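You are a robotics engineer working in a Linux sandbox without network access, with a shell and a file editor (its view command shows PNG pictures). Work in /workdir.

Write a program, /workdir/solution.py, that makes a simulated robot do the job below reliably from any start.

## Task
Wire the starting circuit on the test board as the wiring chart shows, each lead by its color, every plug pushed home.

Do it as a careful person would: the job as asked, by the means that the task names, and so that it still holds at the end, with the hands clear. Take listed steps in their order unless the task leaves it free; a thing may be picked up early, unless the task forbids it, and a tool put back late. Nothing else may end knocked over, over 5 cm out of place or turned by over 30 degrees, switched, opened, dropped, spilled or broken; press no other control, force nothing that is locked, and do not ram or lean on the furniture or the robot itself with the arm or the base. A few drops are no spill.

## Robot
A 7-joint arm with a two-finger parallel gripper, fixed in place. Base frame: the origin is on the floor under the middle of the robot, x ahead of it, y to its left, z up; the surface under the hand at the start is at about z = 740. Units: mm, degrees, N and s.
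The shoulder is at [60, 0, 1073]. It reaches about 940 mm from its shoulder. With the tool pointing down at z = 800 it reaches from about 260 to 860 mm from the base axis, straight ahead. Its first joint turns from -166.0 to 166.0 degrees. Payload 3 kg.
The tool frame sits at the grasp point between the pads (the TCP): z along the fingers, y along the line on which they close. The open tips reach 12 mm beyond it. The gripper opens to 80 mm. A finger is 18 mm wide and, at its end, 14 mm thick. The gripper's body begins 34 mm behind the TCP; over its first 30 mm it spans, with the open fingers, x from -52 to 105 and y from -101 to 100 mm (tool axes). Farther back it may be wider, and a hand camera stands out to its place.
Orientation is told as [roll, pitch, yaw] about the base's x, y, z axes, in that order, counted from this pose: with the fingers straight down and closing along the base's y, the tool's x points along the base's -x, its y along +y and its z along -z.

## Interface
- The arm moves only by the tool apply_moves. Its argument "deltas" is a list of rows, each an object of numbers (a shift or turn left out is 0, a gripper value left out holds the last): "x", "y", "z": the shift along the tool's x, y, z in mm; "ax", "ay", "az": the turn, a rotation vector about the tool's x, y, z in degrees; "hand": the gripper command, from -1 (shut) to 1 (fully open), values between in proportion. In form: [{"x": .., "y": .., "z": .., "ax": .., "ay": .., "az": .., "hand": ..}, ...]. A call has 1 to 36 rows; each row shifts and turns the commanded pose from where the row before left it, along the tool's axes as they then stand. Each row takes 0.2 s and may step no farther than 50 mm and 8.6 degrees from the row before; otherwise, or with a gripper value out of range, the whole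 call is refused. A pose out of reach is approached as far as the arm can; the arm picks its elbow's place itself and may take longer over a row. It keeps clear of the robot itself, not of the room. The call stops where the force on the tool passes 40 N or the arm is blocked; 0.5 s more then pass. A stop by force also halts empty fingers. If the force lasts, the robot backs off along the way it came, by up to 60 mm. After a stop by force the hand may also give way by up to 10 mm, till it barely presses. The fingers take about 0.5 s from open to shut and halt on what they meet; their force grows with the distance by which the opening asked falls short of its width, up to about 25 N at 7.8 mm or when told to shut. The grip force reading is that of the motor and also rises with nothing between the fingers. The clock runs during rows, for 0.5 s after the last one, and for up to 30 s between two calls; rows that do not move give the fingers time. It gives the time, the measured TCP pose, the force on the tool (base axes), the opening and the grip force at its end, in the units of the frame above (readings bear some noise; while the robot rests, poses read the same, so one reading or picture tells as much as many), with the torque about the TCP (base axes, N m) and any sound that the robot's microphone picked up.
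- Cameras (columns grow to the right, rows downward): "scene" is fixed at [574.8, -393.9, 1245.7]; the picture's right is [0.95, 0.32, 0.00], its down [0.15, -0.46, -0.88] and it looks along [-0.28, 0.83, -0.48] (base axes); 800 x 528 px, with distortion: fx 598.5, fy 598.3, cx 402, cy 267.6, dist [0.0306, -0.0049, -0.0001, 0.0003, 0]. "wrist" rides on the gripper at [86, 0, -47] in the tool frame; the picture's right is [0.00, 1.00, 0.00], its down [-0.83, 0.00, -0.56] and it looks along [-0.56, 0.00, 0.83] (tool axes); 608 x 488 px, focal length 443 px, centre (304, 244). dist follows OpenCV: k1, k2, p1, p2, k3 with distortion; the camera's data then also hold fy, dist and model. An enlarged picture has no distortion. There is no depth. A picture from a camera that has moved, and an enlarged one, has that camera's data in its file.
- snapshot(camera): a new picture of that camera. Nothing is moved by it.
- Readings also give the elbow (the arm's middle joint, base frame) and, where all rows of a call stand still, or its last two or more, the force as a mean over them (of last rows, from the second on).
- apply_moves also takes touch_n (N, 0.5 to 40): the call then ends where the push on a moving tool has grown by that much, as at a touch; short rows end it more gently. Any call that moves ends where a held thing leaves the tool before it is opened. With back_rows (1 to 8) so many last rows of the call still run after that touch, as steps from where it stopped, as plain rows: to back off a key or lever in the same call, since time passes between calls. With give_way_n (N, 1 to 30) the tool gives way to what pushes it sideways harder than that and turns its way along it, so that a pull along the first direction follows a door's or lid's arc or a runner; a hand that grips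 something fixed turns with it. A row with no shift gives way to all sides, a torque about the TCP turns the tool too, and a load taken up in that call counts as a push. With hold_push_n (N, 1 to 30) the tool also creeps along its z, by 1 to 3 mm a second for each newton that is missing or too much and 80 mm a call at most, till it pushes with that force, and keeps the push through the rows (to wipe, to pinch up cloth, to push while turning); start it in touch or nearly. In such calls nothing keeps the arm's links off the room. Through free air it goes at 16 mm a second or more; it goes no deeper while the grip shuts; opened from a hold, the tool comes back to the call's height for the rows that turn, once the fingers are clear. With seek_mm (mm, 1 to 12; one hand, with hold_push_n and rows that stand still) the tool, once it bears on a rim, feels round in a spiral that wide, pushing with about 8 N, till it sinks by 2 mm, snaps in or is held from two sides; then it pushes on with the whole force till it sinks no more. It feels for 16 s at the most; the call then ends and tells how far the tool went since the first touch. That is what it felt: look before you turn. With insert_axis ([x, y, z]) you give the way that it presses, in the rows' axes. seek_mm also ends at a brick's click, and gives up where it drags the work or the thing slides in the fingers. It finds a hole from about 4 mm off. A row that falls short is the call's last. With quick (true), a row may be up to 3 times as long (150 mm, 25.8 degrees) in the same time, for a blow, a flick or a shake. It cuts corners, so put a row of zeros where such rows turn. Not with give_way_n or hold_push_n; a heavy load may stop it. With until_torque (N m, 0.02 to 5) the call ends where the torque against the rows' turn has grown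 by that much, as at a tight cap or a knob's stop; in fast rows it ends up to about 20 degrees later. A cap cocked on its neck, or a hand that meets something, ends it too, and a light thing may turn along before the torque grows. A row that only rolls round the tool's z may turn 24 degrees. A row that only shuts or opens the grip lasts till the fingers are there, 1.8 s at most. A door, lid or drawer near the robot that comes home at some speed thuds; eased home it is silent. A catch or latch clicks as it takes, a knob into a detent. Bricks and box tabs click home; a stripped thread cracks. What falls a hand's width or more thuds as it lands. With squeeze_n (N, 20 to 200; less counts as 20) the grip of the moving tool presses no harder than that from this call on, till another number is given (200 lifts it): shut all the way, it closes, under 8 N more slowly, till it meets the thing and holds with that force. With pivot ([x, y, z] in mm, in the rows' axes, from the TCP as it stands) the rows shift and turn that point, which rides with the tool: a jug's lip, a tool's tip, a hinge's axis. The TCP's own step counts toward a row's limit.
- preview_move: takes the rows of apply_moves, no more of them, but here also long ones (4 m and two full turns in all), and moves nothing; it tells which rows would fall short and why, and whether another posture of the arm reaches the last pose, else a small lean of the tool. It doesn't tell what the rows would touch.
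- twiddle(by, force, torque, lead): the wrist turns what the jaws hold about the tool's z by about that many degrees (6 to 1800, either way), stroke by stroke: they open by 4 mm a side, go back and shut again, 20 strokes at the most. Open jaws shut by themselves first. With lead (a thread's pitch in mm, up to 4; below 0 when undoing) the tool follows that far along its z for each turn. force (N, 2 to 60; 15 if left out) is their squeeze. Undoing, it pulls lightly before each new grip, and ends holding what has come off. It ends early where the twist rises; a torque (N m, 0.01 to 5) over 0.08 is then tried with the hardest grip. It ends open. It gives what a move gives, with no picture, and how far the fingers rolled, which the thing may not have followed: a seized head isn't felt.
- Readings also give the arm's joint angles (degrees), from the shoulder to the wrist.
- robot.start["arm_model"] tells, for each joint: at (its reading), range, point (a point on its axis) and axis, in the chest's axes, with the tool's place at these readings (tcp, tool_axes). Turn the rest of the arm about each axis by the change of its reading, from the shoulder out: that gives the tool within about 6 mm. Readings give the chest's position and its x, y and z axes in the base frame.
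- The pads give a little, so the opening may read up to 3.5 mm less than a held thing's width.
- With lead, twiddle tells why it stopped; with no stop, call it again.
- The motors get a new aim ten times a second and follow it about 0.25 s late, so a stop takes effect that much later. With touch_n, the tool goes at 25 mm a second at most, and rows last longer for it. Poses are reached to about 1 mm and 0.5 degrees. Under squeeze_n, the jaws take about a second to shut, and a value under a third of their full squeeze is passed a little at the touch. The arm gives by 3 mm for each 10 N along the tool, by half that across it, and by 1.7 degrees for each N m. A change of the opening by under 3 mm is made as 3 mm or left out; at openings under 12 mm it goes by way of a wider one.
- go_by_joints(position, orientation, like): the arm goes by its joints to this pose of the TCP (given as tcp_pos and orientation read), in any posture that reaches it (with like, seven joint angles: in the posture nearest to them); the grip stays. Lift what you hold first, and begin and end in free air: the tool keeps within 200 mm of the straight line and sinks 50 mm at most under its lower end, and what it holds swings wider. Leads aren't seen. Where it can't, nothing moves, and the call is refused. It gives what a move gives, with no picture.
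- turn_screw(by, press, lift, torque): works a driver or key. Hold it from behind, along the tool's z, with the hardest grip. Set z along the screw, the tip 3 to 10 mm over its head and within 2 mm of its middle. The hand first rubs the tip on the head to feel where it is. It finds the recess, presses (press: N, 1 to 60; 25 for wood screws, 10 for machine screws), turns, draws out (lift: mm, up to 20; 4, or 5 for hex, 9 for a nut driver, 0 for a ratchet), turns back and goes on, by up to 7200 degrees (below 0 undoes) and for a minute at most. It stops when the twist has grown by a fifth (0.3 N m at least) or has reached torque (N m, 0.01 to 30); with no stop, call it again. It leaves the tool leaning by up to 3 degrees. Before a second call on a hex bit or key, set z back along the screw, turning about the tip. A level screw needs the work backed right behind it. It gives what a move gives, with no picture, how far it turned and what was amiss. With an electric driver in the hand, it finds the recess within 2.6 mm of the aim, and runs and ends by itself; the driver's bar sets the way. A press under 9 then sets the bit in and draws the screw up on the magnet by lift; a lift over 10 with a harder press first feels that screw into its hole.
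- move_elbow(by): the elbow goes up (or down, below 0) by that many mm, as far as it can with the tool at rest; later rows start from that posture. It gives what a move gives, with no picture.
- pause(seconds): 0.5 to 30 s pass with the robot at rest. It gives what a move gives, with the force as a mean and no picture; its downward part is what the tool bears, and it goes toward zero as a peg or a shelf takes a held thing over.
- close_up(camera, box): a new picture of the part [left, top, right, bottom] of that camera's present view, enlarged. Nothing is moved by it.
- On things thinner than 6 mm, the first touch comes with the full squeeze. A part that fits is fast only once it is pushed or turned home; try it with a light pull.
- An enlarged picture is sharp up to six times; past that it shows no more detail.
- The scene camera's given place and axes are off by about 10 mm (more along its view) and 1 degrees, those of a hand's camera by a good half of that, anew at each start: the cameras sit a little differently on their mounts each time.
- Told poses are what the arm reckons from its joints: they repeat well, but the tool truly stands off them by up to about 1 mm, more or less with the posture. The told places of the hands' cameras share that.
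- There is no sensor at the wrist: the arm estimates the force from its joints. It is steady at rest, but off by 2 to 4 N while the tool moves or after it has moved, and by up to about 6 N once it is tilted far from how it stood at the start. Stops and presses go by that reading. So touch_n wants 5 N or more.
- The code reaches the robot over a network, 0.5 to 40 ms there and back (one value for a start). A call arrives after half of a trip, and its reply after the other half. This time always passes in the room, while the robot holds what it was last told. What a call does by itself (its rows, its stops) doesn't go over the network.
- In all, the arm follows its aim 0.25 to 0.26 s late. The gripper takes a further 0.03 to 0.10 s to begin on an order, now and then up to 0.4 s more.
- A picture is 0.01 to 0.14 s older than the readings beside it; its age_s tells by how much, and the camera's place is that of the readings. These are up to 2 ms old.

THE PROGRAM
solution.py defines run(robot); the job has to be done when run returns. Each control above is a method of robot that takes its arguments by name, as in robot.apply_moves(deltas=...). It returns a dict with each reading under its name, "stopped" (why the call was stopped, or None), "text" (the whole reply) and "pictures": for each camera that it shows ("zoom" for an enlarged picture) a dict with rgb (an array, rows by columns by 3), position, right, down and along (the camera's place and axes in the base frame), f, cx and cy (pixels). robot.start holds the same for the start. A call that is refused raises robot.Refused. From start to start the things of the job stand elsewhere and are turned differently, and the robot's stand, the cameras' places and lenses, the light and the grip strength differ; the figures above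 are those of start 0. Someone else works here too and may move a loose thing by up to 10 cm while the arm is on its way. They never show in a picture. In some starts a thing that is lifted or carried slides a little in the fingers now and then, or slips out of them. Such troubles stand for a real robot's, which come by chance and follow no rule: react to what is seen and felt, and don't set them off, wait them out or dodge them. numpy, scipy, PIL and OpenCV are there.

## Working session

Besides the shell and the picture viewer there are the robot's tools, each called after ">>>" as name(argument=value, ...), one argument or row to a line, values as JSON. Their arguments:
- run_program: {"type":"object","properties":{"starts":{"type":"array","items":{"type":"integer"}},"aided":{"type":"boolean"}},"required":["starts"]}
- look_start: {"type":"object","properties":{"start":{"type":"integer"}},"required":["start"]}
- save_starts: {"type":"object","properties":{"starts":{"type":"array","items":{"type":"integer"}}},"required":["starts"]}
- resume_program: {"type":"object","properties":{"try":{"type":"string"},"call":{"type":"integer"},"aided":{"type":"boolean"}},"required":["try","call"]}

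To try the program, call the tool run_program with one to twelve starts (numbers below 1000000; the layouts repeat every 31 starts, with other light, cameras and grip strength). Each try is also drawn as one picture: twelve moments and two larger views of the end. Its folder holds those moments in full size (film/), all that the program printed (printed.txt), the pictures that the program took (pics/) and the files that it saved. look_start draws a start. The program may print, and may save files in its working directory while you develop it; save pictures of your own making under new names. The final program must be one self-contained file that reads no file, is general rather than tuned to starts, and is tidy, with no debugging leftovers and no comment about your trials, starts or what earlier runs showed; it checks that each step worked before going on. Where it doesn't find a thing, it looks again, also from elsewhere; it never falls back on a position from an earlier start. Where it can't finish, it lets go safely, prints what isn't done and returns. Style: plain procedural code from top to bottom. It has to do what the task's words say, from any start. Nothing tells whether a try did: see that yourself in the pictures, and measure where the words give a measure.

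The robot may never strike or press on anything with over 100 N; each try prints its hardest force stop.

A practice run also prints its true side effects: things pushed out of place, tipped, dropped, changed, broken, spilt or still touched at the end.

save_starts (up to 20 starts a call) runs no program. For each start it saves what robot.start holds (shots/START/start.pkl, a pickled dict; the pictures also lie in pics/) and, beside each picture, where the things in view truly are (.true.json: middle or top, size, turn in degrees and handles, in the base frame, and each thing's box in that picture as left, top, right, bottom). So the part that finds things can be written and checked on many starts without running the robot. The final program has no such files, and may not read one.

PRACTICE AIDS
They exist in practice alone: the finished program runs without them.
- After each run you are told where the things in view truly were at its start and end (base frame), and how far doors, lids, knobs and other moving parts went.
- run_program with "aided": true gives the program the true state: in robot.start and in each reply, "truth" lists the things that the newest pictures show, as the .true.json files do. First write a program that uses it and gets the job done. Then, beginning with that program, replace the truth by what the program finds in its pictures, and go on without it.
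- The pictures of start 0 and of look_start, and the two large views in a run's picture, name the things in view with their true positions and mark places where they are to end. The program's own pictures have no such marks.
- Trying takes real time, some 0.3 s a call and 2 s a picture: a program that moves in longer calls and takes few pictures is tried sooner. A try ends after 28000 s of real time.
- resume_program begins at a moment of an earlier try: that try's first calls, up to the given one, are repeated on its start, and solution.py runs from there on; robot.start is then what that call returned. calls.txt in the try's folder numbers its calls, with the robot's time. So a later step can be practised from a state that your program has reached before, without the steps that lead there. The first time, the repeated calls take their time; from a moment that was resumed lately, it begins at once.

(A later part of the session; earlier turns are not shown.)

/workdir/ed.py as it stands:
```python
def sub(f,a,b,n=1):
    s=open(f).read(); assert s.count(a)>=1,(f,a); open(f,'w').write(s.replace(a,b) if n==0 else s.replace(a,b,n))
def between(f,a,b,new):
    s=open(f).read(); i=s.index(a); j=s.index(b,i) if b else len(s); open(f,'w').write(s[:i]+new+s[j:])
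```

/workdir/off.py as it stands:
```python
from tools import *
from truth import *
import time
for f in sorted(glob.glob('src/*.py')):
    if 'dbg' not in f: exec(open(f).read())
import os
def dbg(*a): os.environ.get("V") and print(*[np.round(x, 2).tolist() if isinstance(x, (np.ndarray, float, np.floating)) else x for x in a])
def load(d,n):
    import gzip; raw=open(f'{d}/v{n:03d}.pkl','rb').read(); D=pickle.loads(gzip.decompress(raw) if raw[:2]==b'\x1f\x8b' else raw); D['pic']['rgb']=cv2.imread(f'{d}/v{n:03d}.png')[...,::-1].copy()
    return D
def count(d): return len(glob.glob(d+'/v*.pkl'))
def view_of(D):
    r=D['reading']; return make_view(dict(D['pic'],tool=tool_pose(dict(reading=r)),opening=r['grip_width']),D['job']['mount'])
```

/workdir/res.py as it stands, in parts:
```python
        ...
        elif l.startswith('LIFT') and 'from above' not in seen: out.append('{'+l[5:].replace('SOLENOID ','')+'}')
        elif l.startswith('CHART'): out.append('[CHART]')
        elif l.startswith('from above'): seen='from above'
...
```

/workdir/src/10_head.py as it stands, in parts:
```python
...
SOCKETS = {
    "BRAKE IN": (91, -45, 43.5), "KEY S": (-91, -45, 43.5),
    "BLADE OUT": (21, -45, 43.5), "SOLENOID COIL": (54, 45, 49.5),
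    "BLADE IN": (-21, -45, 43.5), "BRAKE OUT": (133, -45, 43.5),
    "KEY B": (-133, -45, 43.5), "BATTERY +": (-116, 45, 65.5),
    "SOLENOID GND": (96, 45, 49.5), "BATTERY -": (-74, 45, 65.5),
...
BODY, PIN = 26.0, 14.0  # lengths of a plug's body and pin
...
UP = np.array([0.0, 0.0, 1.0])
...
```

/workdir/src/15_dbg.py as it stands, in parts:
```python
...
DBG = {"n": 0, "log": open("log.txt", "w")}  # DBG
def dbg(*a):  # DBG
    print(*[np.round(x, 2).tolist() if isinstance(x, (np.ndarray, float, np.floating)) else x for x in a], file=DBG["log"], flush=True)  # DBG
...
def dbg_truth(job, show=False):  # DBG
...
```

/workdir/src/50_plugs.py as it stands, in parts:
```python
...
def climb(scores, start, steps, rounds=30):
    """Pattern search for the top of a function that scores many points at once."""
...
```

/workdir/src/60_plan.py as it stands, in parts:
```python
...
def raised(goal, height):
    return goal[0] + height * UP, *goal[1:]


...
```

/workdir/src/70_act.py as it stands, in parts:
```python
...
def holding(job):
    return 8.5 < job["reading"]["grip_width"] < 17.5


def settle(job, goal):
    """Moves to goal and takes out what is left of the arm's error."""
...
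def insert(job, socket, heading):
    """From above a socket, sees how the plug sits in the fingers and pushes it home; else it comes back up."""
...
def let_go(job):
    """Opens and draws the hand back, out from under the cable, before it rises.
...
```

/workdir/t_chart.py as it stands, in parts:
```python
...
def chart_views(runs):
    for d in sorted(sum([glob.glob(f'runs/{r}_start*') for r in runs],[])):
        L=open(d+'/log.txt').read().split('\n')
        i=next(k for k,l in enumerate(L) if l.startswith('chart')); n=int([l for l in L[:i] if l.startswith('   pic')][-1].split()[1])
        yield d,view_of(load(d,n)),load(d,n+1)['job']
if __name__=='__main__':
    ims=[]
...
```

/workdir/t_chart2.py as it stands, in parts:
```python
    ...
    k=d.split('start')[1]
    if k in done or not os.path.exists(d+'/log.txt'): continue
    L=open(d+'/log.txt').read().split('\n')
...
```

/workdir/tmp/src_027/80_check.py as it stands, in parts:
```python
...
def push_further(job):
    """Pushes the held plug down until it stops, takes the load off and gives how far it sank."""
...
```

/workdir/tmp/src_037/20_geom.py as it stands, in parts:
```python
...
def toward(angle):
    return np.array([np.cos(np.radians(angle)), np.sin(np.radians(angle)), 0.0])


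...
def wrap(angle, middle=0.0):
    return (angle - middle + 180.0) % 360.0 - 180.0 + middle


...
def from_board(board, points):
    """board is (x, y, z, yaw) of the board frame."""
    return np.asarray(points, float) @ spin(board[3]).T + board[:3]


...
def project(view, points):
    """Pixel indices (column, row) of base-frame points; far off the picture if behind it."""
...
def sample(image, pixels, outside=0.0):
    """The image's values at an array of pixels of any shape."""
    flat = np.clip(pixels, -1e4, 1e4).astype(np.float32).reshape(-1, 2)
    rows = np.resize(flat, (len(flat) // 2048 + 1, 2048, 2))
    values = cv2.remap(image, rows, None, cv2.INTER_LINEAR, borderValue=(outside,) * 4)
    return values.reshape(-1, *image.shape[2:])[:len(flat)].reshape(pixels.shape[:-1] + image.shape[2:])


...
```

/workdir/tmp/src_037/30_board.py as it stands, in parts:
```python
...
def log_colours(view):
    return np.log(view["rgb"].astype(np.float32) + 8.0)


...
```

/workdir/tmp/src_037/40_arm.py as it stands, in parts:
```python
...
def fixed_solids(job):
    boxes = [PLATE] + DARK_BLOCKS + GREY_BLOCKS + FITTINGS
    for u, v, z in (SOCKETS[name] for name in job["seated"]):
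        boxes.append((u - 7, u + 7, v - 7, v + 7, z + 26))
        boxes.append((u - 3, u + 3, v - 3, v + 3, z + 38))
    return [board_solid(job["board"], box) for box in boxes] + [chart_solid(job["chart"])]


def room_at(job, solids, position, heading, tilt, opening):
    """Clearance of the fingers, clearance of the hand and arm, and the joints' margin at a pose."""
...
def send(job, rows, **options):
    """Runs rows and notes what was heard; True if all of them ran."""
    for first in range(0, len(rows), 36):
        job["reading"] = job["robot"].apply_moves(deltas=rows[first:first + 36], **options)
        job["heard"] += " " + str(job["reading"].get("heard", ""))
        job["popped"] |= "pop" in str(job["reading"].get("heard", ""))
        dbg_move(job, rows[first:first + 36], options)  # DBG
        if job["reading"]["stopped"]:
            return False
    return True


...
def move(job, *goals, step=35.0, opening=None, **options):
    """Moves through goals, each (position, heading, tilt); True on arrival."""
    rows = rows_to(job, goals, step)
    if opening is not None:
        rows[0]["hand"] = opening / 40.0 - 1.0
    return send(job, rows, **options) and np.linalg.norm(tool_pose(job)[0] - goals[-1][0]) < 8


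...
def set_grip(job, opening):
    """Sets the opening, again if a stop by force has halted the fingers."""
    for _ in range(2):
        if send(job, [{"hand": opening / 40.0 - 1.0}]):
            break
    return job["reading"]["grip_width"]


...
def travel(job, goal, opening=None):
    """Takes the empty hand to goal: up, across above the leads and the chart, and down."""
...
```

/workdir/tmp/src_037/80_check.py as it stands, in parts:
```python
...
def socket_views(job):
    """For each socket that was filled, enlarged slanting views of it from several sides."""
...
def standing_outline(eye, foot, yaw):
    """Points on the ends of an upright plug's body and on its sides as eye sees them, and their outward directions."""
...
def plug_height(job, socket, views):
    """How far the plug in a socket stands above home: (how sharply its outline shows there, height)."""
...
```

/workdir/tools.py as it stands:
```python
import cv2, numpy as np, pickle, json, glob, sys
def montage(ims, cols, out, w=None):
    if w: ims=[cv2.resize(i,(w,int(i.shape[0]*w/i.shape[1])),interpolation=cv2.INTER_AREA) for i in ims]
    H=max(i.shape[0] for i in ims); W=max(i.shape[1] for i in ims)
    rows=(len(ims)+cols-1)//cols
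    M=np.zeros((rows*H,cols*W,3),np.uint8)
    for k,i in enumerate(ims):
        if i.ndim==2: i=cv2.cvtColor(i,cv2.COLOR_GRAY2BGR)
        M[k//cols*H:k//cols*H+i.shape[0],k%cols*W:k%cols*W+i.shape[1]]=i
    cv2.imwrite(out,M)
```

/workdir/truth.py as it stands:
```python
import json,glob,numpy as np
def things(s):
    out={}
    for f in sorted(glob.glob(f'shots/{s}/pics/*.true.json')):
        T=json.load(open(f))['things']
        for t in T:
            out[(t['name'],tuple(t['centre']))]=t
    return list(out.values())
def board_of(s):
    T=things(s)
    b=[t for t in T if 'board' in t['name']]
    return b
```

View /workdir/tmp/m1.png

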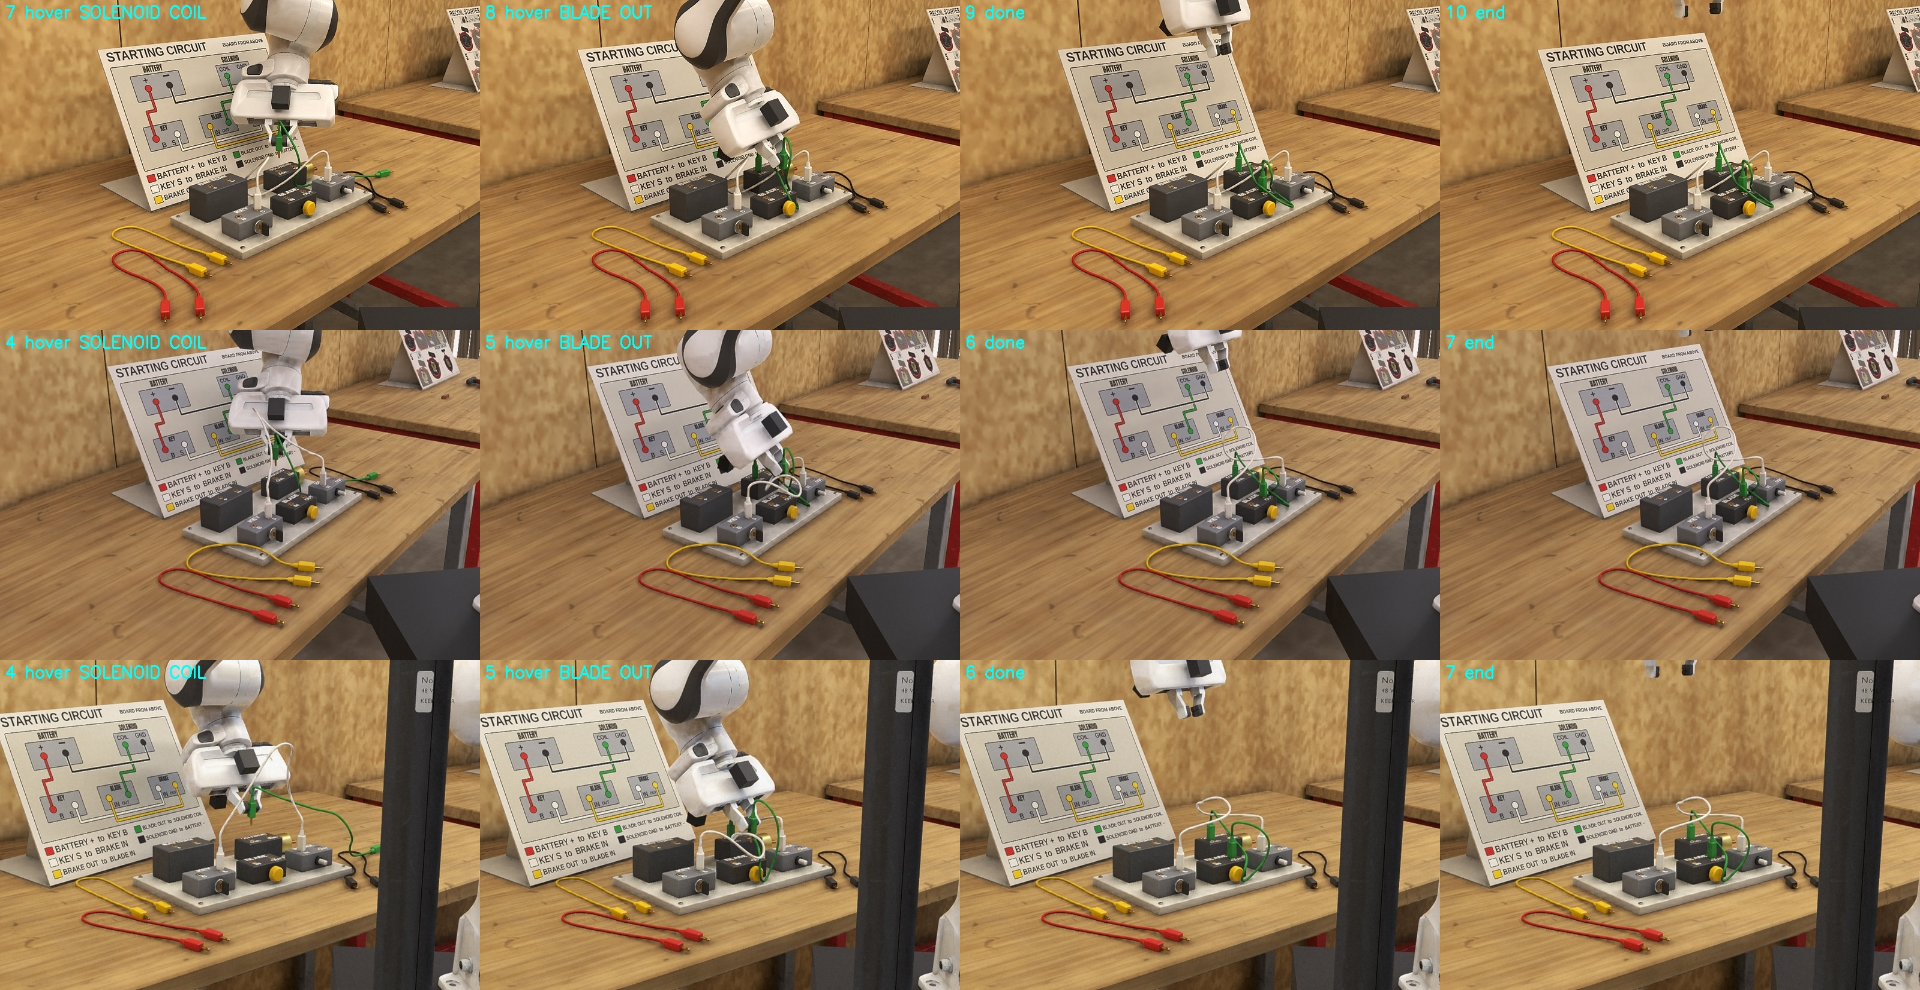

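```bash
cd /workdir && cat > t_check2.py <<'EOF'
from off import *
import re
def checks(runs):
    for d in sorted(sum([glob.glob(f'runs/{r}_start*') for r in runs],[])):
        L=open(d+'/log.txt').read().split('\n'); Z={}; T={}
        for i,l in enumerate(L):
            m=re.match(r'   zoom (.*) (-?\d+) (\d+)$',l)
            if m: Z.setdefault(m[1],[]).append(int(m[3]))
            m=re.match(r'TRUE (.*?) (-?\d+\.\d+) ',l)
            if m: T[m[1]]=float(m[2])
            if l.startswith('check') and Z:
                P={}
                for k in L[i+1:]:
                    if k.startswith('check'): break
                    m=re.match(r'pressed (.*) (\S+) \S+$',k)
                    if m: P[m[1]]=m[2]
                yield d,Z,T,P,l; Z={}; T={}
def new_height(job, socket, views):
    foot = from_board(job["board"], SOCKETS[socket])
    images = [cv2.GaussianBlur(log_colours(view), (0, 0), 1.2) for view in views]

    def scores(poses):
        yaws, which = np.unique(poses[:, 3], return_inverse=True)
        total = -0.02 * (poses[:, :2] ** 2).sum(1)
        for view, image in zip(views, images):
            points, normals = np.moveaxis([standing_outline(view["eye"], foot, yaw) for yaw in yaws], 1, 0)[:, which]
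            points = points + poses[:, None, :3] + (points[..., 2:] - foot[2]) / BODY * (poses[:, None, 4:] @ np.eye(3)[:2])
            inner, outer = (sample(image, project(view, points + gap * normals)) for gap in (-0.35, 0.35))
            total += np.sqrt(np.minimum(np.linalg.norm(inner - outer, axis=2) / 0.6, 1.0)).mean(1) / len(views)
        return total

    leans = [(0, 0), *[0.9 * toward(turn)[:2] for turn in range(0, 360, 60)]]
    starts = np.array([(0, 0, z, yaw, *lean) for z in np.arange(-1, 12, 0.5) for yaw in range(0, 90, 6) for lean in leans])
    values = scores(starts).reshape(26, -1)
    tops = starts.reshape(26, -1, 6)[np.arange(26), values.argmax(1)][np.argsort(-values.max(1))[:4]]
    score, pose = max((climb(scores, start, [0.3, 0.3, 0.3, 3, 0.4, 0.4], 8) for start in tops), key=lambda fit: fit[0])
    return score, pose[2], pose
if __name__=='__main__':
    for d,Z,T,P,l in checks(sys.argv[1:]):
        old=eval(l[l.index('{'):]); t=time.time(); R={}
        for name,ns in Z.items():
            R[name]=new_height(load(d,ns[0])['job'],name,[view_of(load(d,n)) for n in ns])
        level=np.clip(np.percentile([r[1] for r in R.values() if r[0]>0.65] or [0],35),-0.2,0.6)
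        print(d[5:],'%.1f'%level,' | '.join('%s>%.2f %.1f%s%s'%(old[n][2:],r[0],r[1]-level,' T%.1f'%T[n] if n in T else '',' P'+P[n] if n in P else '') for n,r in R.items()).replace('>0.','>'),'%.0fs'%(time.time()-t),flush=True)
EOF
python t_check2.py 038 031 > tmp/o1.txt & python t_check2.py 027 025 > tmp/o2.txt; wait; cat tmp/o1.txt tmp/o2.txt
```

```text
031_start22 0.1 78 0.1>78 -0.0 | 71 0.5>72 0.3 | 83 -0.0>84 0.1 | 80 0.3>81 0.3 | 82 -0.0>84 -0.2 | 83 0.1>84 0.2 | 80 -0.0>80 -0.1 | 84 0.3>85 0.2 | 79 -0.0>80 -0.1 | 81 0.5>83 0.4 10s
031_start23 -0.0 76 0.7>77 0.7 | 79 0.4>79 0.4 | 86 0.1>86 -0.0 | 82 0.3>83 0.3 | 86 0.1>86 0.4 | 86 0.1>86 0.2 | 82 -0.0>84 0.1 | 80 -0.1>81 -0.2 | 76 -0.0>79 -0.2 | 78 -0.1>80 -0.2 11s
031_start26 0.3 78 2.1>79 2.1 P2.0 | 75 2.5>76 2.3 P2.4 | 81 0.1>82 -0.0 | 81 -0.0>82 -0.1 | 83 2.3>84 2.1 P1.4 | 88 -0.0>88 0.1 | 80 0.2>82 0.0 | 81 0.3>83 0.2 | 77 -0.0>78 -0.2 | 80 -0.4>81 -0.6 10s
031_start26 0.2 73 -0.1>74 -0.0 | 75 0.4>76 0.3 | 78 0.1>79 -0.0 | 83 0.4>84 0.4 | 82 1.7>84 1.7 P0.3 | 86 -0.0>87 -0.2 | 82 -0.4>83 0.2 | 82 0.4>82 0.3 | 73 0.3>74 0.2 | 82 -0.5>83 -0.6 11s
031_start26 0.4 73 -0.1>74 -0.2 | 75 0.2>76 0.1 | 78 -0.1>79 -0.2 | 85 0.4>85 0.4 | 81 1.6>84 1.7 P0.7 | 87 -0.0>88 0.1 | 84 0.2>85 0.1 | 83 0.2>83 0.2 | 76 0.1>77 -0.0 | 82 -0.3>83 -0.3 11s
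031_start26 0.4 74 -0.3>74 -0.1 | 76 0.0>77 0.2 | 79 -0.3>80 -0.3 | 85 0.2>86 0.3 | 82 1.4>85 1.6 | 87 0.0>88 -0.0 | 84 0.0>85 0.0 | 83 0.2>84 0.2 | 75 0.0>75 0.1 | 82 -0.7>83 -0.9 10s
031_start27 0.0 73 -0.2>76 0.0 | 75 0.3>76 0.5 | 85 0.2>85 0.4 | 84 -0.3>85 -0.3 | 83 0.5>84 0.5 | 81 0.0>81 -0.2 | 82 0.0>83 -0.0 | 81 -0.7>83 -0.9 | 80 0.0>80 0.1 | 84 0.2>85 0.3 9s
031_start28 0.6 48 -1.4>51 -1.3 PNone | 43 -1.4>48 -1.3 PNone | 49 -1.6>52 -1.7 PNone | 85 0.1>86 0.1 4s
031_start28 0.6 89 0.1>89 0.1 1s
031_start28 0.0 80 0.2>80 0.1 | 79 0.5>80 0.3 | 84 -0.2>85 -0.2 | 84 0.2>86 0.2 | 83 -0.0>83 -0.0 | 86 0.2>86 0.0 | 79 -0.8>79 -0.2 | 76 -0.2>78 -0.1 | 78 0.3>80 0.2 | 75 0.3>76 0.5 10s
031_start29 0.3 71 0.0>73 0.1 | 70 0.5>71 0.4 | 79 0.0>79 -0.0 | 80 0.1>81 -0.0 | 72 -0.3>73 -1.0 | 81 0.0>82 -0.2 | 83 0.1>83 0.1 | 84 0.6>84 0.5 | 78 -0.2>79 0.0 | 78 0.1>79 0.2 10s
031_start30 0.4 81 0.2>81 0.1 | 70 0.2>72 0.1 | 85 0.2>87 0.5 | 81 0.0>83 -0.0 | 82 0.2>84 0.0 | 83 -0.1>84 -0.2 | 80 -0.3>80 -0.4 | 83 0.0>84 -0.0 | 79 0.4>80 0.4 | 80 0.0>80 0.1 10s
031_start50 -0.2 74 0.9>76 0.9 | 66 0.2>67 0.2 | 78 0.0>80 0.3 | 77 0.4>78 0.4 | 78 0.5>80 0.5 | 79 -0.3>80 -0.2 | 75 -0.5>74 -0.4 | 78 -0.1>80 -0.2 | 75 0.1>75 0.1 | 77 -0.1>79 -0.0 10s
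038_start32 0.2 81 0.3>82 0.4 | 83 0.0>83 0.0 | 85 0.0>86 -0.1 | 84 0.4>85 -0.0 | 83 0.0>84 0.0 | 88 0.3>88 0.4 | 80 -0.2>80 -0.3 | 85 0.3>86 0.3 | 73 -0.2>76 2.4 | 80 0.2>81 0.1 10s
038_start54 0.3 77 0.7>78 0.7 | 78 1.0>78 1.0 | 85 0.2>85 0.1 | 85 -0.0>86 -0.0 | 85 -0.5>86 -0.0 | 87 0.4>88 0.5 | 86 -0.0>87 0.1 | 83 0.1>84 0.1 | 83 -0.0>84 -0.0 | 80 0.2>82 -0.1 9s
038_start55 -0.1 75 0.4>75 0.2 | 73 0.0>73 0.2 | 82 -0.4>83 0.4 | 84 0.0>85 -0.0 | 85 0.2>85 0.3 | 87 -0.2>87 -0.0 | 77 0.0>78 -0.3 | 87 -0.3>87 -0.3 | 80 0.1>82 0.1 | 83 0.0>83 0.0 10s
038_start57 0.1 75 1.0>77 0.8 | 77 0.9>78 0.9 | 80 0.2>81 0.1 | 83 0.2>84 0.1 | 82 -0.2>83 -0.0 | 83 0.2>84 -0.2 | 79 -0.2>79 -0.2 | 76 -0.2>77 -0.2 | 79 -0.0>79 0.0 | 72 0.6>75 0.5 10s
038_start59 0.5 78 -0.0>79 0.1 | 73 0.5>74 0.2 | 84 0.2>85 0.2 | 77 0.5>79 0.7 | 88 -0.3>89 -0.0 | 83 -0.4>84 -0.5 | 83 -0.3>84 -0.5 | 83 0.1>84 -0.0 | 81 0.2>82 0.3 | 74 0.4>76 0.1 11s
025_start10 0.6 75 -0.1>76 -0.1 | 76 0.4>77 0.4 | 84 -0.4>85 -0.1 | 80 0.9>81 0.8 P1.0 | 84 1.1>84 0.9 P0.6 | 82 0.6>83 0.7 | 84 -0.1>85 -0.0 | 81 0.4>82 0.4 | 82 0.3>82 0.3 | 82 -0.3>83 -0.3 10s
025_start10 0.4 77 0.0>78 0.1 | 75 0.5>77 0.4 | 83 0.0>84 -0.1 | 79 -0.5>80 -0.0 | 84 -0.1>84 -0.3 | 88 0.8>89 0.9 P0.9 | 83 0.2>85 0.3 | 82 0.3>83 0.5 | 82 0.2>83 0.4 | 78 0.0>78 -0.0 11s
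025_start10 0.3 78 0.3>78 0.2 | 77 0.8>78 0.6 P0.1 | 82 -0.0>83 -0.1 | 81 -0.2>82 -0.2 | 84 -0.4>84 -0.3 | 87 0.2>87 -0.0 | 82 0.3>83 0.3 | 82 0.8>83 0.7 P-0.1 | 81 0.5>82 0.4 | 76 -0.1>76 0.2 10s
025_start10 0.3 79 0.3>80 0.1 | 76 -0.1>77 -0.0 | 83 -0.0>84 -0.0 | 81 -0.0>82 -0.1 | 85 -0.0>86 -0.0 | 84 0.1>85 0.0 | 83 0.5>84 0.4 | 76 0.2>77 0.0 | 82 0.5>83 0.4 | 80 0.1>81 0.0 10s
025_start11 0.5 79 0.8>80 0.8 P1.1 | 74 0.2>75 0.1 | 85 -0.0>85 -0.2 | 84 0.2>86 0.1 | 83 3.5>84 3.4 P3.1 | 82 -0.0>82 -0.4 | 83 -1.1>83 -0.3 | 85 0.4>85 0.0 | 79 0.4>81 0.3 | 79 -0.0>80 -0.0 10s
025_start11 0.2 76 0.3>77 0.3 | 75 0.5>75 0.3 | 82 -0.0>83 -0.0 | 85 0.5>86 0.5 | 82 -0.0>84 -0.3 | 83 0.5>83 0.2 | 81 -0.0>82 -0.2 | 83 0.5>84 0.5 | 79 0.3>80 0.2 | 77 -0.2>79 -0.1 10s
025_start14 0.6 75 0.5>76 1.0 | 73 0.2>74 0.2 | 81 0.8>82 0.6 P0.6 | 84 1.2>85 1.1 P1.2 | 83 0.1>84 -0.1 | 84 0.1>85 0.2 | 83 0.6>83 0.6 | 83 0.4>85 0.4 | 79 -0.4>80 -0.4 | 79 -0.4>80 -0.3 10s
025_start14 0.6 81 1.2>82 1.0 P0.9 | 74 0.5>75 0.3 | 79 -0.2>79 -0.3 | 88 -0.0>88 0.0 | 85 0.4>86 0.3 | 88 0.2>88 0.3 | 82 0.8>83 0.8 P1.1 | 84 0.7>85 0.6 | 81 -0.3>82 -0.3 | 78 -0.1>79 -0.3 10s
025_start14 0.3 76 0.1>77 0.3 | 75 0.3>75 0.4 | 79 -0.1>79 -0.0 | 87 0.0>89 -0.0 | 85 0.3>86 0.5 | 87 0.2>88 0.6 | 84 -0.2>85 -0.0 | 85 0.8>87 0.8 P1.5 | 80 -0.1>81 -0.2 | 80 0.0>81 0.0 10s
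025_start14 0.3 75 0.0>76 0.0 | 76 0.5>76 0.4 | 79 -0.1>79 -0.1 | 88 0.2>89 0.1 | 84 0.4>84 0.4 | 87 0.4>88 0.3 | 84 0.0>85 -0.0 | 84 -0.5>84 -0.7 | 79 -0.3>80 -0.2 | 79 0.0>80 0.0 10s
025_start15 0.2 75 -0.3>75 -0.3 | 80 0.0>80 0.1 | 82 0.0>83 -0.0 | 83 0.5>84 0.6 | 86 0.8>87 1.1 P1.5 | 81 0.4>81 0.5 | 85 -0.5>86 -0.3 | 83 -0.6>83 -0.4 | 80 0.2>81 0.4 | 73 1.5>74 1.8 P2.6 10s
025_start15 0.1 74 0.0>75 -0.1 | 80 0.1>81 0.3 | 84 0.0>84 -0.0 | 83 0.8>84 0.8 P1.1 | 86 0.0>87 0.0 | 79 0.8>79 0.8 P0.8 | 85 -0.3>86 -0.2 | 81 -0.7>83 -0.4 | 79 0.5>80 0.4 | 72 2.3>74 2.3 P1.4 10s
025_start15 0.1 79 0.0>80 0.7 | 80 0.3>81 0.3 | 85 0.2>86 -0.0 | 83 0.1>84 0.2 | 85 0.0>86 -0.0 | 81 0.0>82 0.3 | 86 -0.4>87 -0.2 | 86 -0.2>86 -0.0 | 81 0.3>80 0.1 | 72 2.5>74 2.7 P1.7 10s
025_start15 0.0 79 0.6>80 0.7 | 81 0.5>81 0.4 | 83 0.0>84 0.1 | 83 0.0>83 -0.1 | 83 -0.2>84 -0.1 | 81 0.6>82 0.6 | 84 -0.1>84 -0.0 | 85 0.0>85 -0.0 | 79 0.3>80 0.4 | 72 2.7>72 2.3 9s
025_start16 0.4 75 0.5>77 0.3 | 73 0.7>73 0.8 | 86 -0.0>86 0.3 | 85 0.5>85 0.5 | 87 0.2>87 0.0 | 84 -0.0>84 -0.3 | 86 -0.0>87 -0.0 | 83 -0.1>84 -0.1 | 81 0.1>82 -0.0 | 76 0.4>77 0.4 10s
025_start17 0.6 77 0.1>78 0.1 | 81 0.2>81 0.3 | 84 -0.1>85 -0.1 | 86 0.2>87 0.1 | 89 1.9>91 1.7 P1.9 | 49 -0.9>51 -1.0 PNone 6s
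025_start17 0.5 77 0.2>77 0.2 | 82 0.3>82 0.3 | 82 -0.2>83 -0.1 | 86 0.0>87 0.1 | 88 0.0>89 -0.1 5s
025_start17 0.3 78 0.2>79 0.3 | 76 0.2>76 0.3 | 81 -0.0>82 0.2 | 84 0.3>84 -0.0 | 85 0.7>86 0.4 | 90 0.7>90 0.7 | 80 0.1>81 0.1 | 81 -0.3>82 -0.4 | 82 -0.2>83 -0.1 | 81 -0.3>82 -0.3 10s
025_start6 0.6 80 0.7>82 0.7 P0.8 | 78 0.1>79 0.2 | 88 1.1>88 1.2 P1.1 | 85 0.4>85 0.5 | 85 -0.1>86 -0.2 | 83 0.4>84 0.4 | 84 0.7>85 0.8 P0.8 | 85 1.1>86 1.2 P1.2 | 81 1.2>83 1.1 P1.4 9s
025_start6 0.5 81 0.3>83 0.2 | 80 0.0>81 -0.0 | 85 0.0>85 0.0 | 85 0.5>86 0.5 | 86 -0.2>88 -0.1 | 88 0.7>88 0.7 P0.9 | 84 0.0>84 0.0 | 88 0.5>88 0.5 | 81 -0.2>82 -0.3 10s
025_start6 0.6 82 0.3>83 0.3 | 79 0.0>80 -0.0 | 84 0.0>85 -0.1 | 87 0.5>87 0.6 | 87 0.0>88 -0.0 | 88 0.2>88 0.0 | 86 0.2>87 0.1 | 85 0.3>86 0.4 | 81 -0.1>82 0.0 10s
025_start8 0.4 74 0.7>75 0.6 | 71 0.8>71 0.9 P1.2 | 82 -0.4>83 -0.4 | 80 -0.8>80 -0.8 | 83 0.9>83 0.9 P1.8 | 47 -1.5>47 -1.4 PNone 7s
025_start8 0.2 74 0.9>74 1.0 P1.4 | 71 0.3>74 0.5 | 82 0.2>83 0.2 | 80 -0.2>80 -0.1 | 81 -0.9>82 -0.5 5s
025_start8 0.2 75 0.1>75 -0.1 | 71 -0.0>72 0.1 | 81 0.2>82 0.3 | 80 0.3>80 0.2 | 82 -0.6>83 -0.6 5s
025_start8 -0.2 73 -0.3>73 -0.3 | 70 0.8>70 0.8 P0.2 | 82 0.4>83 0.5 | 80 0.2>81 0.3 | 83 0.8>84 0.8 P0.8 | 83 1.5>82 1.3 P1.3 | 77 0.6>78 0.4 | 81 -0.0>82 -0.2 | 78 -0.1>79 -0.0 | 75 -0.0>76 -0.1 10s
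025_start8 -0.1 75 0.2>75 -0.0 | 73 0.4>74 0.1 | 83 0.4>83 0.2 | 81 0.2>82 0.2 | 84 -0.1>84 -0.2 | 82 0.4>82 0.2 | 78 0.5>79 0.5 | 81 -0.1>82 -0.2 | 79 -0.3>80 -0.4 | 74 -0.3>75 0.2 11s
027_start15 0.2 77 0.5>78 0.2 | 76 0.4>77 -0.0 | 81 0.2>81 0.0 | 82 -0.0>83 -0.0 | 85 -0.0>86 0.9 | 82 -0.2>83 -0.5 | 82 0.7>82 0.9 | 77 -0.5>77 -0.7 | 78 0.5>79 0.3 | 75 1.2>76 1.0 P1.3 11s
027_start15 0.4 77 0.7>78 0.6 | 75 0.1>77 -0.5 | 83 0.2>83 0.0 | 82 -0.0>83 0.1 | 86 1.0>87 1.1 P0.9 | 84 -0.3>84 -0.4 | 86 1.2>86 1.2 P1.5 | 80 -0.1>82 -0.0 | 79 0.4>81 0.4 | 77 -0.3>78 -0.1 10s
027_start15 -0.2 79 0.9>79 1.0 P1.0 | 73 0.2>75 0.1 | 84 0.3>85 0.3 | 84 0.4>85 0.4 | 83 0.2>84 0.4 | 84 -0.1>84 -0.2 | 83 -0.3>81 -0.4 | 84 -0.2>84 -0.1 | 80 0.5>81 0.7 | 77 -0.3>78 -0.1 11s
027_start15 -0.2 77 -0.4>78 -0.4 | 73 0.2>74 -0.0 | 83 0.3>84 0.6 | 83 0.9>84 0.8 | 84 0.2>84 0.3 | 83 0.2>83 0.1 | 83 -0.1>84 -0.1 | 86 -0.1>87 0.1 | 79 0.7>81 0.3 | 78 -0.2>79 -0.2 10s
027_start18 0.3 73 1.4>74 1.5 P1.4 | 78 -0.1>79 -0.4 | 78 1.0>78 1.1 P0.7 | 79 -0.2>80 -0.0 | 80 0.7>80 0.7 | 81 1.0>81 1.0 P0.9 | 81 -0.0>83 -0.0 | 77 0.1>79 0.0 | 76 -0.1>77 -0.0 | 71 0.4>72 0.3 10s
027_start18 0.2 71 0.1>72 0.1 | 76 0.0>78 -0.1 | 78 0.1>79 0.3 | 83 0.0>85 0.1 | 82 0.8>83 0.9 P1.3 | 82 0.0>82 0.0 | 84 -0.2>85 -0.2 | 79 0.0>78 -0.0 | 79 -0.2>80 -0.0 | 75 0.0>76 0.2 12s
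027_start18 0.3 75 0.0>76 0.0 | 78 -0.1>79 -0.1 | 78 0.0>79 0.1 | 85 0.1>87 0.2 | 83 -0.3>83 -0.1 | 81 0.0>82 -0.0 | 84 -0.1>86 -0.2 | 79 0.0>79 0.1 | 79 0.1>80 0.0 | 76 0.2>76 0.2 11s
027_start19 0.6 75 0.7>76 0.9 | 78 0.9>78 0.9 P0.8 | 77 0.1>78 0.1 | 82 0.1>82 0.1 | 85 0.7>86 0.8 P1.1 | 87 1.2>88 1.3 P1.4 | 80 -0.4>80 -0.5 | 83 0.2>84 0.1 | 76 0.7>78 0.7 P0.2 | 78 -0.1>79 -0.0 11s
027_start19 0.6 77 0.6>78 0.4 | 76 0.1>77 0.3 | 82 0.1>83 0.2 | 80 0.4>82 0.1 | 85 -0.1>86 -0.0 | 86 0.1>86 0.2 | 44 -0.4>48 -1.0 PNone | 46 -0.9>52 -1.0 PNone | 74 -0.4>76 -0.3 | 79 -0.1>80 -0.1 12s
027_start19 0.4 77 0.8>78 1.1 P0.5 | 76 0.4>76 0.2 | 83 0.2>84 0.2 | 80 0.0>81 0.1 | 85 0.0>86 -0.1 | 85 0.1>86 -0.1 | 74 -0.2>75 -0.4 | 80 0.0>81 0.1 10s
027_start19 0.3 74 0.1>75 0.2 | 78 0.1>79 0.1 | 82 0.1>83 0.4 | 78 0.1>80 0.3 | 84 -0.1>84 -0.1 | 87 -0.3>88 -0.3 | 73 0.1>74 -0.3 | 79 -0.1>80 0.1 10s
027_start19 0.4 75 0.5>76 0.3 | 77 0.2>78 0.1 | 83 0.4>83 0.3 | 78 0.0>80 0.0 | 85 0.0>85 -0.1 | 87 -0.1>88 -0.1 | 71 -0.3>75 0.0 | 79 0.2>80 0.2 9s
027_start20 0.6 71 0.3>72 0.1 | 68 0.6>70 0.5 | 81 1.1>81 0.9 P0.6 | 81 1.0>81 0.8 P0.7 | 82 0.9>83 0.8 P0.9 | 86 1.1>85 1.1 P1.2 | 80 -0.1>81 -0.5 | 80 -0.0>81 -0.0 | 76 -0.4>76 -0.1 | 79 -0.5>80 -0.4 12s
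027_start20 0.6 76 0.4>76 0.5 | 69 0.4>69 0.7 | 80 0.1>81 0.1 | 80 0.1>82 0.1 | 85 0.1>86 0.2 | 81 -0.7>81 0.2 | 85 0.1>85 0.1 | 85 -0.1>86 0.1 | 77 0.4>77 0.3 | 79 -0.1>80 -0.1 12s
027_start21 0.6 76 0.1>77 0.2 | 72 1.2>73 1.3 P1.0 | 84 1.2>84 1.4 P1.1 | 80 0.7>80 0.8 P1.0 | 82 0.2>82 0.7 | 83 0.1>85 0.1 | 80 0.6>80 0.6 | 84 -0.1>85 -0.2 | 77 0.0>78 -0.1 | 81 0.6>82 0.5 12s
027_start21 0.4 78 0.2>79 -0.1 | 75 0.5>77 0.5 | 82 -0.0>83 0.0 | 80 0.4>80 0.3 | 83 0.3>83 0.6 | 85 -0.1>86 -0.4 | 85 0.5>85 0.6 | 85 -0.0>86 -0.0 | 79 -0.2>80 -0.2 | 83 0.7>83 0.5 12s
027_start6 0.2 76 -0.1>77 -0.0 | 75 0.4>75 0.7 | 82 0.2>82 0.1 | 80 -0.0>80 0.2 | 85 0.2>86 0.2 | 81 -0.9>82 -0.6 | 85 -0.7>85 -0.4 | 83 0.7>84 0.6 | 77 0.4>78 -0.2 | 78 0.7>79 0.8 12s
```

```bash
cd /workdir && cat > tmp/e1.py <<'EOF'
import sys; sys.path.insert(0,'.')
from ed import *
between('src/80_check.py','def plug_height(job, socket, views):',None,'''def fit_standing(job, socket, views):
    """How the plug in a socket stands: (how sharply its outline shows, its height above home, its yaw)."""
    foot = from_board(job["board"], SOCKETS[socket])
    images = [cv2.GaussianBlur(log_colours(view), (0, 0), 1.2) for view in views]

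    def scores(poses):
        """A pose is the shift of the body's foot, its yaw, and how far its top leans along x and y."""
        yaws, which = np.unique(poses[:, 3], return_inverse=True)
        total = -0.02 * (poses[:, :2] ** 2).sum(1)
        for view, image in zip(views, images):
            points, normals = np.moveaxis([standing_outline(view["eye"], foot, yaw) for yaw in yaws], 1, 0)[:, which]
            points += poses[:, None, :3] + (points[..., 2:] - foot[2]) / BODY * (poses[:, None, 4:] @ np.eye(3)[:2])
            inner, outer = (sample(image, project(view, points + gap * normals)) for gap in (-0.35, 0.35))
            total += np.sqrt(np.minimum(np.linalg.norm(inner - outer, axis=2) / 0.6, 1.0)).mean(1) / len(views)
        return total

    leans = [(0, 0)] + [0.9 * toward(turn)[:2] for turn in range(0, 360, 60)]
    levels = [np.array([(0, 0, height, yaw, *lean) for yaw in range(0, 90, 6) for lean in leans]) for height in np.arange(-1, 12, 0.5)]
    starts = np.array([poses[scores(poses).argmax()] for poses in levels])
    score, pose = max((climb(scores, start, [0.3, 0.3, 0.3, 3, 0.4, 0.4], 8) for start in starts[np.argsort(-scores(starts))[:4]]),
                      key=lambda fit: fit[0])
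    return score, pose[2], pose[3]


def press(job, socket, yaw, twists):
    """Grips a seated plug from above and pushes it home; gives how far it sank, or None if there is no plug.

    The closing fingers and then the hand each turn it by one of the twists, which takes a corner off a cable under it.
    """
    solids = fixed_solids(dict(job, seated=[name for name in job["seated"] if name != socket]))
    top = from_board(job["board"], SOCKETS[socket]) + (BODY + 1) * UP

    def value(heading, twist):
        fingers, hand, margin = np.min([room_at(job, solids, top, heading + turn, 0.0, 24) for turn in {0, twist}], axis=0)
        askew = abs(wrap(4 * (heading - twist - yaw))) / 4
        return min(2 * fingers, hand, margin - 3, 14) + 0.05 * min(hand, margin, 40) - (0.3 if twist else 0.1) * askew

    heading, twist = max(((yaw + turn, twist) for turn in range(0, 360, 6) for twist in twists), key=lambda option: value(*option))
    goal, sunk = (top, heading, 0.0), PIN
    dbg("from above", socket, heading - job["board"][3], yaw - job["board"][3], twist, value(heading, twist))  # DBG
    if travel(job, raised(goal, 120), opening=24) and move(job, raised(goal, 6), step=8) and settle(job, goal):
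        set_grip(job, 0)
        sunk = push_further(job) if holding(job) else None
        if twist and holding(job) and send(job, [{"az": -twist / 6}] * 6):
            sunk += push_further(job)
        dbg("pressed", socket, sunk, job["reading"]["grip_width"])  # DBG
    let_go(job)
    return sunk


def check_board(job):
    """Looks at every plug that was put in, presses those that stand high and strikes off those that are out.

    Gives the sockets whose plugs it could not confirm to be home.
    """
    pressed, doubtful = {}, []
    for attempt in range(5):
        job["popped"] = False
        seen = {name: fit_standing(job, name, views) if views else (0.0, 0.0, 0.0) for name, views in socket_views(job).items()}
        clear = {name: height for name, (score, height, _) in seen.items() if score > 0.65}
        level = np.clip(np.percentile(list(clear.values()) or [0], 35), -0.2, 0.6)
        dbg_truth(job, True); dbg("check", level, {name: "%.2f %.1f" % (score, height - level) for name, (score, height, _) in seen.items()})  # DBG
        firm = [name for name, sunk in pressed.items() if sunk < 1.5]
        doubtful = [name for name in seen
                    if (clear[name] - level > (1.4 if name in firm else 1.0) if name in clear else name not in firm)]
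        if not doubtful or attempt == 4:
            break
        for name in doubtful:
            yaw = seen[name][2] if name in clear else job["seated"][name]
            pressed[name] = press(job, name, yaw, (-24, 24) if name in pressed else (0,))
            if pressed[name] is None:
                del job["seated"][name], pressed[name]
    return doubtful

''')
EOF
python tmp/e1.py; cat mkres.py; grep -n "zoom KEY S -140" runs/038_start32/log.txt
```

```text
# mkres.py RUNDIR PIC 'code' : solution.py that restores the job as at that picture and runs code
from off import *
d,n,code=sys.argv[1],int(sys.argv[2]),sys.argv[3]
j=load(d,n)['job']
import base64,zlib
s=''.join(open(f).read() for f in sorted(glob.glob('src/*.py')))
j['limits']=np.array(j['limits'])
first=load(d,1); r=first['reading']; p,a=tool_pose(dict(reading=r)); j['eye'],j['gaze']=a.T@(first['pic']['position']-p),a.T@first['pic']['along']
def plain(x):
    if isinstance(x,np.ndarray): return ('nd',x.tolist(),str(x.dtype))
    if isinstance(x,dict): return {k:plain(v) for k,v in x.items()}
    if isinstance(x,list): return [plain(v) for v in x]
    return float(x) if isinstance(x,np.floating) else x
blob=base64.b64encode(zlib.compress(pickle.dumps(plain(j),2))).decode()
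s+=f'''
def run(robot):
    import base64,zlib
    def back(x):
        if isinstance(x,tuple) and x and x[0]=='nd': return np.array(x[1],x[2])
        if isinstance(x,dict): return {{k:back(v) for k,v in x.items()}}
        if isinstance(x,list): return [back(v) for v in x]
        return x
    job=dict(robot=robot,reading=robot.start,heard="",popped=False,failed=[],balked=[],missed=[],tried=[],lane=None)
    job.update(back(pickle.loads(zlib.decompress(base64.b64decode("{blob}")))))
    robot.start.setdefault("pictures",{{}}).update(robot.snapshot(camera="scene")["pictures"])
'''+''.join('    '+l+'\n' for l in code.split('\n'))
open('solution.py','w').write(s)
1193:   zoom KEY S -140 103
```

```bash
cd /workdir && tail -3 runs/038_start32/calls.txt | cut -c1-150; python mkres.py runs/038_start32 155 'job["reading"]=robot.pause(seconds=0.5)
print(check_board(job))'
```

```text
1044 1530.3 s apply_moves
1045 1532.0 s apply_moves
1046 1532.0 s close_up
```

>>> resume_program(
  try="038_start32",
  call=1045,
)

```text
start 32: the program ran to its end; ended at 1730 s after 264 calls; force stops 1, the hardest at 40 N; side effects: none; picture: runs/041_start32/film.png
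truly, at the start (base frame, mm): red jumper lead middle [425.0, -129.0, 743.0]; red bullet plug middle [351.0, -25.0, 746.0], turned -135.0 degrees; red bullet plug middle [320.0, -56.0, 746.0], turned -135.0 degrees; white jumper lead middle [159.0, -682.0, 743.0]; white bullet plug middle [110.0, -564.0, 746.0], turned -148.0 degrees; white bullet plug middle [73.0, -588.0, 746.0], turned -148.0 degrees; yellow jumper lead middle [389.0, -221.0, 787.0]; yellow bullet plug middle [332.0, -123.0, 746.0], turned -139.0 degrees; yellow bullet plug middle [299.0, -152.0, 746.0], turned -139.0 degrees; green jumper lead middle [789.0, -41.0, 743.0]; green bullet plug middle [667.0, -5.0, 746.0], turned -97.0 degrees; green bullet plug middle [662.0, -48.0, 746.0], turned -97.0 degrees; black jumper lead middle [82.0, -471.0, 743.0]; black bullet plug middle [68.0, -344.0, 746.0], turned -164.0 degrees; black bullet plug middle [26.0, -357.0, 746.0], turned -164.0 degrees
truly, at the end (base frame, mm): red jumper lead middle [334.0, -256.0, 869.0]; red bullet plug middle [433.0, -283.0, 813.0], turned -135.0 degrees; red bullet plug middle [381.0, -207.0, 790.0], turned 65.0 degrees; white jumper lead middle [311.0, -329.0, 808.0]; white bullet plug middle [351.0, -237.0, 791.0], turned -110.0 degrees; white bullet plug middle [223.0, -366.0, 791.0], turned 165.0 degrees; yellow jumper lead middle [267.0, -343.0, 822.0]; yellow bullet plug middle [302.0, -287.0, 791.0], turned -50.0 degrees; yellow bullet plug middle [193.0, -395.0, 791.0], turned 161.0 degrees; green jumper lead middle [257.0, -394.0, 815.0]; green bullet plug middle [312.0, -403.0, 797.0], turned -120.0 degrees; green bullet plug middle [272.0, -316.0, 791.0], turned -124.0 degrees; black jumper lead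 middle [338.0, -330.0, 810.0]; black bullet plug middle [403.0, -313.0, 813.0], turned -120.0 degrees; black bullet plug middle [282.0, -433.0, 797.0], turned 133.0 degrees; wiring chart middle [516.0, -564.0, 873.0], turned -151.0 degrees
[]
```

```bash
cd /workdir && grep -E "^check|pressed|from above|further|stopped|hooked" runs/041_start32/log.txt | cut -c1-330; grep -B6 -A4 "stopped" runs/041_start32/log.txt | cut -c1-200
```

```text
check 0.2 {'KEY S': '0.81 0.4', 'BRAKE IN': '0.84 -0.0', 'BLADE OUT': '0.87 0.0', 'SOLENOID COIL': '0.86 -0.0', 'BRAKE OUT': '0.84 -0.3', 'BLADE IN': '0.90 0.4', 'KEY B': '0.81 -0.2', 'BATTERY +': '0.86 0.2', 'SOLENOID GND': '0.76 2.3', 'BATTERY -': '0.82 0.2'}
from above SOLENOID GND 223.89 133.89 0 15.19
further 2.0                           
pressed SOLENOID GND 2.0 13.0
check 0.25 {'KEY S': '0.77 0.3', 'BRAKE IN': '0.82 -0.0', 'BLADE OUT': '0.86 -0.0', 'SOLENOID COIL': '0.82 0.1', 'BRAKE OUT': '0.85 -0.1', 'BLADE IN': '0.90 0.4', 'KEY B': '0.80 -0.3', 'BATTERY +': '0.88 0.1', 'SOLENOID GND': '0.77 2.2', 'BATTERY -': '0.82 0.3'}
from above SOLENOID GND 380.27 224.27 -24 15.39
   mv t=1683.7 n=6 [95.7, 43.9, 76.8] sw 122 tilt -0 F [-0.2, -0.9, 2.1] w 11.2 [-57, 18, -5, 140, 5, 22, -132]  stopped in row 6: the force on the tool passed its limit at 40 N (the readings are from af
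further 0.0                                                     
further 0.2                                                        
pressed SOLENOID GND 0.2 11.2
check 0.32 {'KEY S': '0.79 0.2', 'BRAKE IN': '0.82 -0.0', 'BLADE OUT': '0.86 -0.1', 'SOLENOID COIL': '0.84 0.3', 'BRAKE OUT': '0.85 -0.2', 'BLADE IN': '0.89 0.3', 'KEY B': '0.78 -0.5', 'BATTERY +': '0.87 0.0', 'SOLENOID GND': '0.78 0.3', 'BATTERY -': '0.81 0.1'}
   mv t=1674.8 n=13 [96.6, 46.0, 244.6] sw 122 tilt 0 F [-1.2, -2.8, -1.8] w 23.8 [-56, -4, -7, 136, -1, 47, -128]  
   mv t=1675.8 n=2 [95.9, 45.5, 197.1] sw 122 tilt 0 F [-0.4, -3.6, -0.8] w 23.8 [-55, 1, -7, 139, 0, 39, -129]  
   mv t=1679.3 n=15 [96.1, 44.6, 82.9] sw 122 tilt 0 F [-0.3, -2.7, 0.0] w 23.8 [-56, 17, -6, 140, 4, 23, -131]  
   mv t=1680.0 n=1 [96.2, 44.8, 77.5] sw 122 tilt 0 F [-0.7, -2.0, 2.2] w 23.8 [-56, 18, -6, 139, 4, 23, -131]  
   mv t=1680.7 n=1 [95.8, 45.2, 76.3] sw 122 tilt -0 F [-1.0, -2.4, 0.7] w 23.8 [-57, 18, -5, 140, 6, 22, -133]  
   mv t=1681.6 n=1 [95.7, 43.9, 78.3] sw 122 tilt -0 F [-4.4, 2.5, 7.9] w 11.2 [-57, 18, -5, 140, 5, 23, -132]  
   mv t=1683.7 n=6 [95.7, 43.9, 76.8] sw 122 tilt -0 F [-0.2, -0.9, 2.1] w 11.2 [-57, 18, -5, 140, 5, 22, -132]  stopped in row 6: the force on the tool passed its limit at 40 N (the readings are from
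   mv t=1684.4 n=1 [95.7, 43.9, 76.8] sw 122 tilt -0 F [-0.1, -1.4, 1.0] w 11.2 [-57, 18, -5, 140, 5, 22, -132]  
further 0.0                                                     
   mv t=1686.1 n=6 [95.3, 44.1, 76.9] sw 99 tilt -0 F [0.1, -0.6, 0.0] w 11.2 [-52, 18, -10, 140, 9, 23, -111]  
   mv t=1687.8 n=6 [95.3, 44.3, 76.7] sw 99 tilt -0 F [-2.1, 5.0, 17.2] w 11.2 [-52, 18, -10, 139, 9, 23, -111]  
```

```bash
cd /workdir && cat > tmp/e1.py <<'EOF'
import sys; sys.path.insert(0,'.')
from ed import *
sub('src/40_arm.py','''        job["reading"] = job["robot"].apply_moves(deltas=rows[first:first + 36], **options)
''','''        try:
            job["reading"] = job["robot"].apply_moves(deltas=rows[first:first + 36], **options)
        except job["robot"].Refused:
            dbg("REFUSED", rows[first:first + 36])  # DBG
            return False
''')
sub('res.py',"        elif l.startswith('CHART')","        elif l.startswith('REFUSED'): out.append('[REFUSED]')\n        elif l.startswith('CHART')")
EOF
python tmp/e1.py; cat src/*.py > solution.py; cp -r src tmp/src_042
```

```text
(no output)
```

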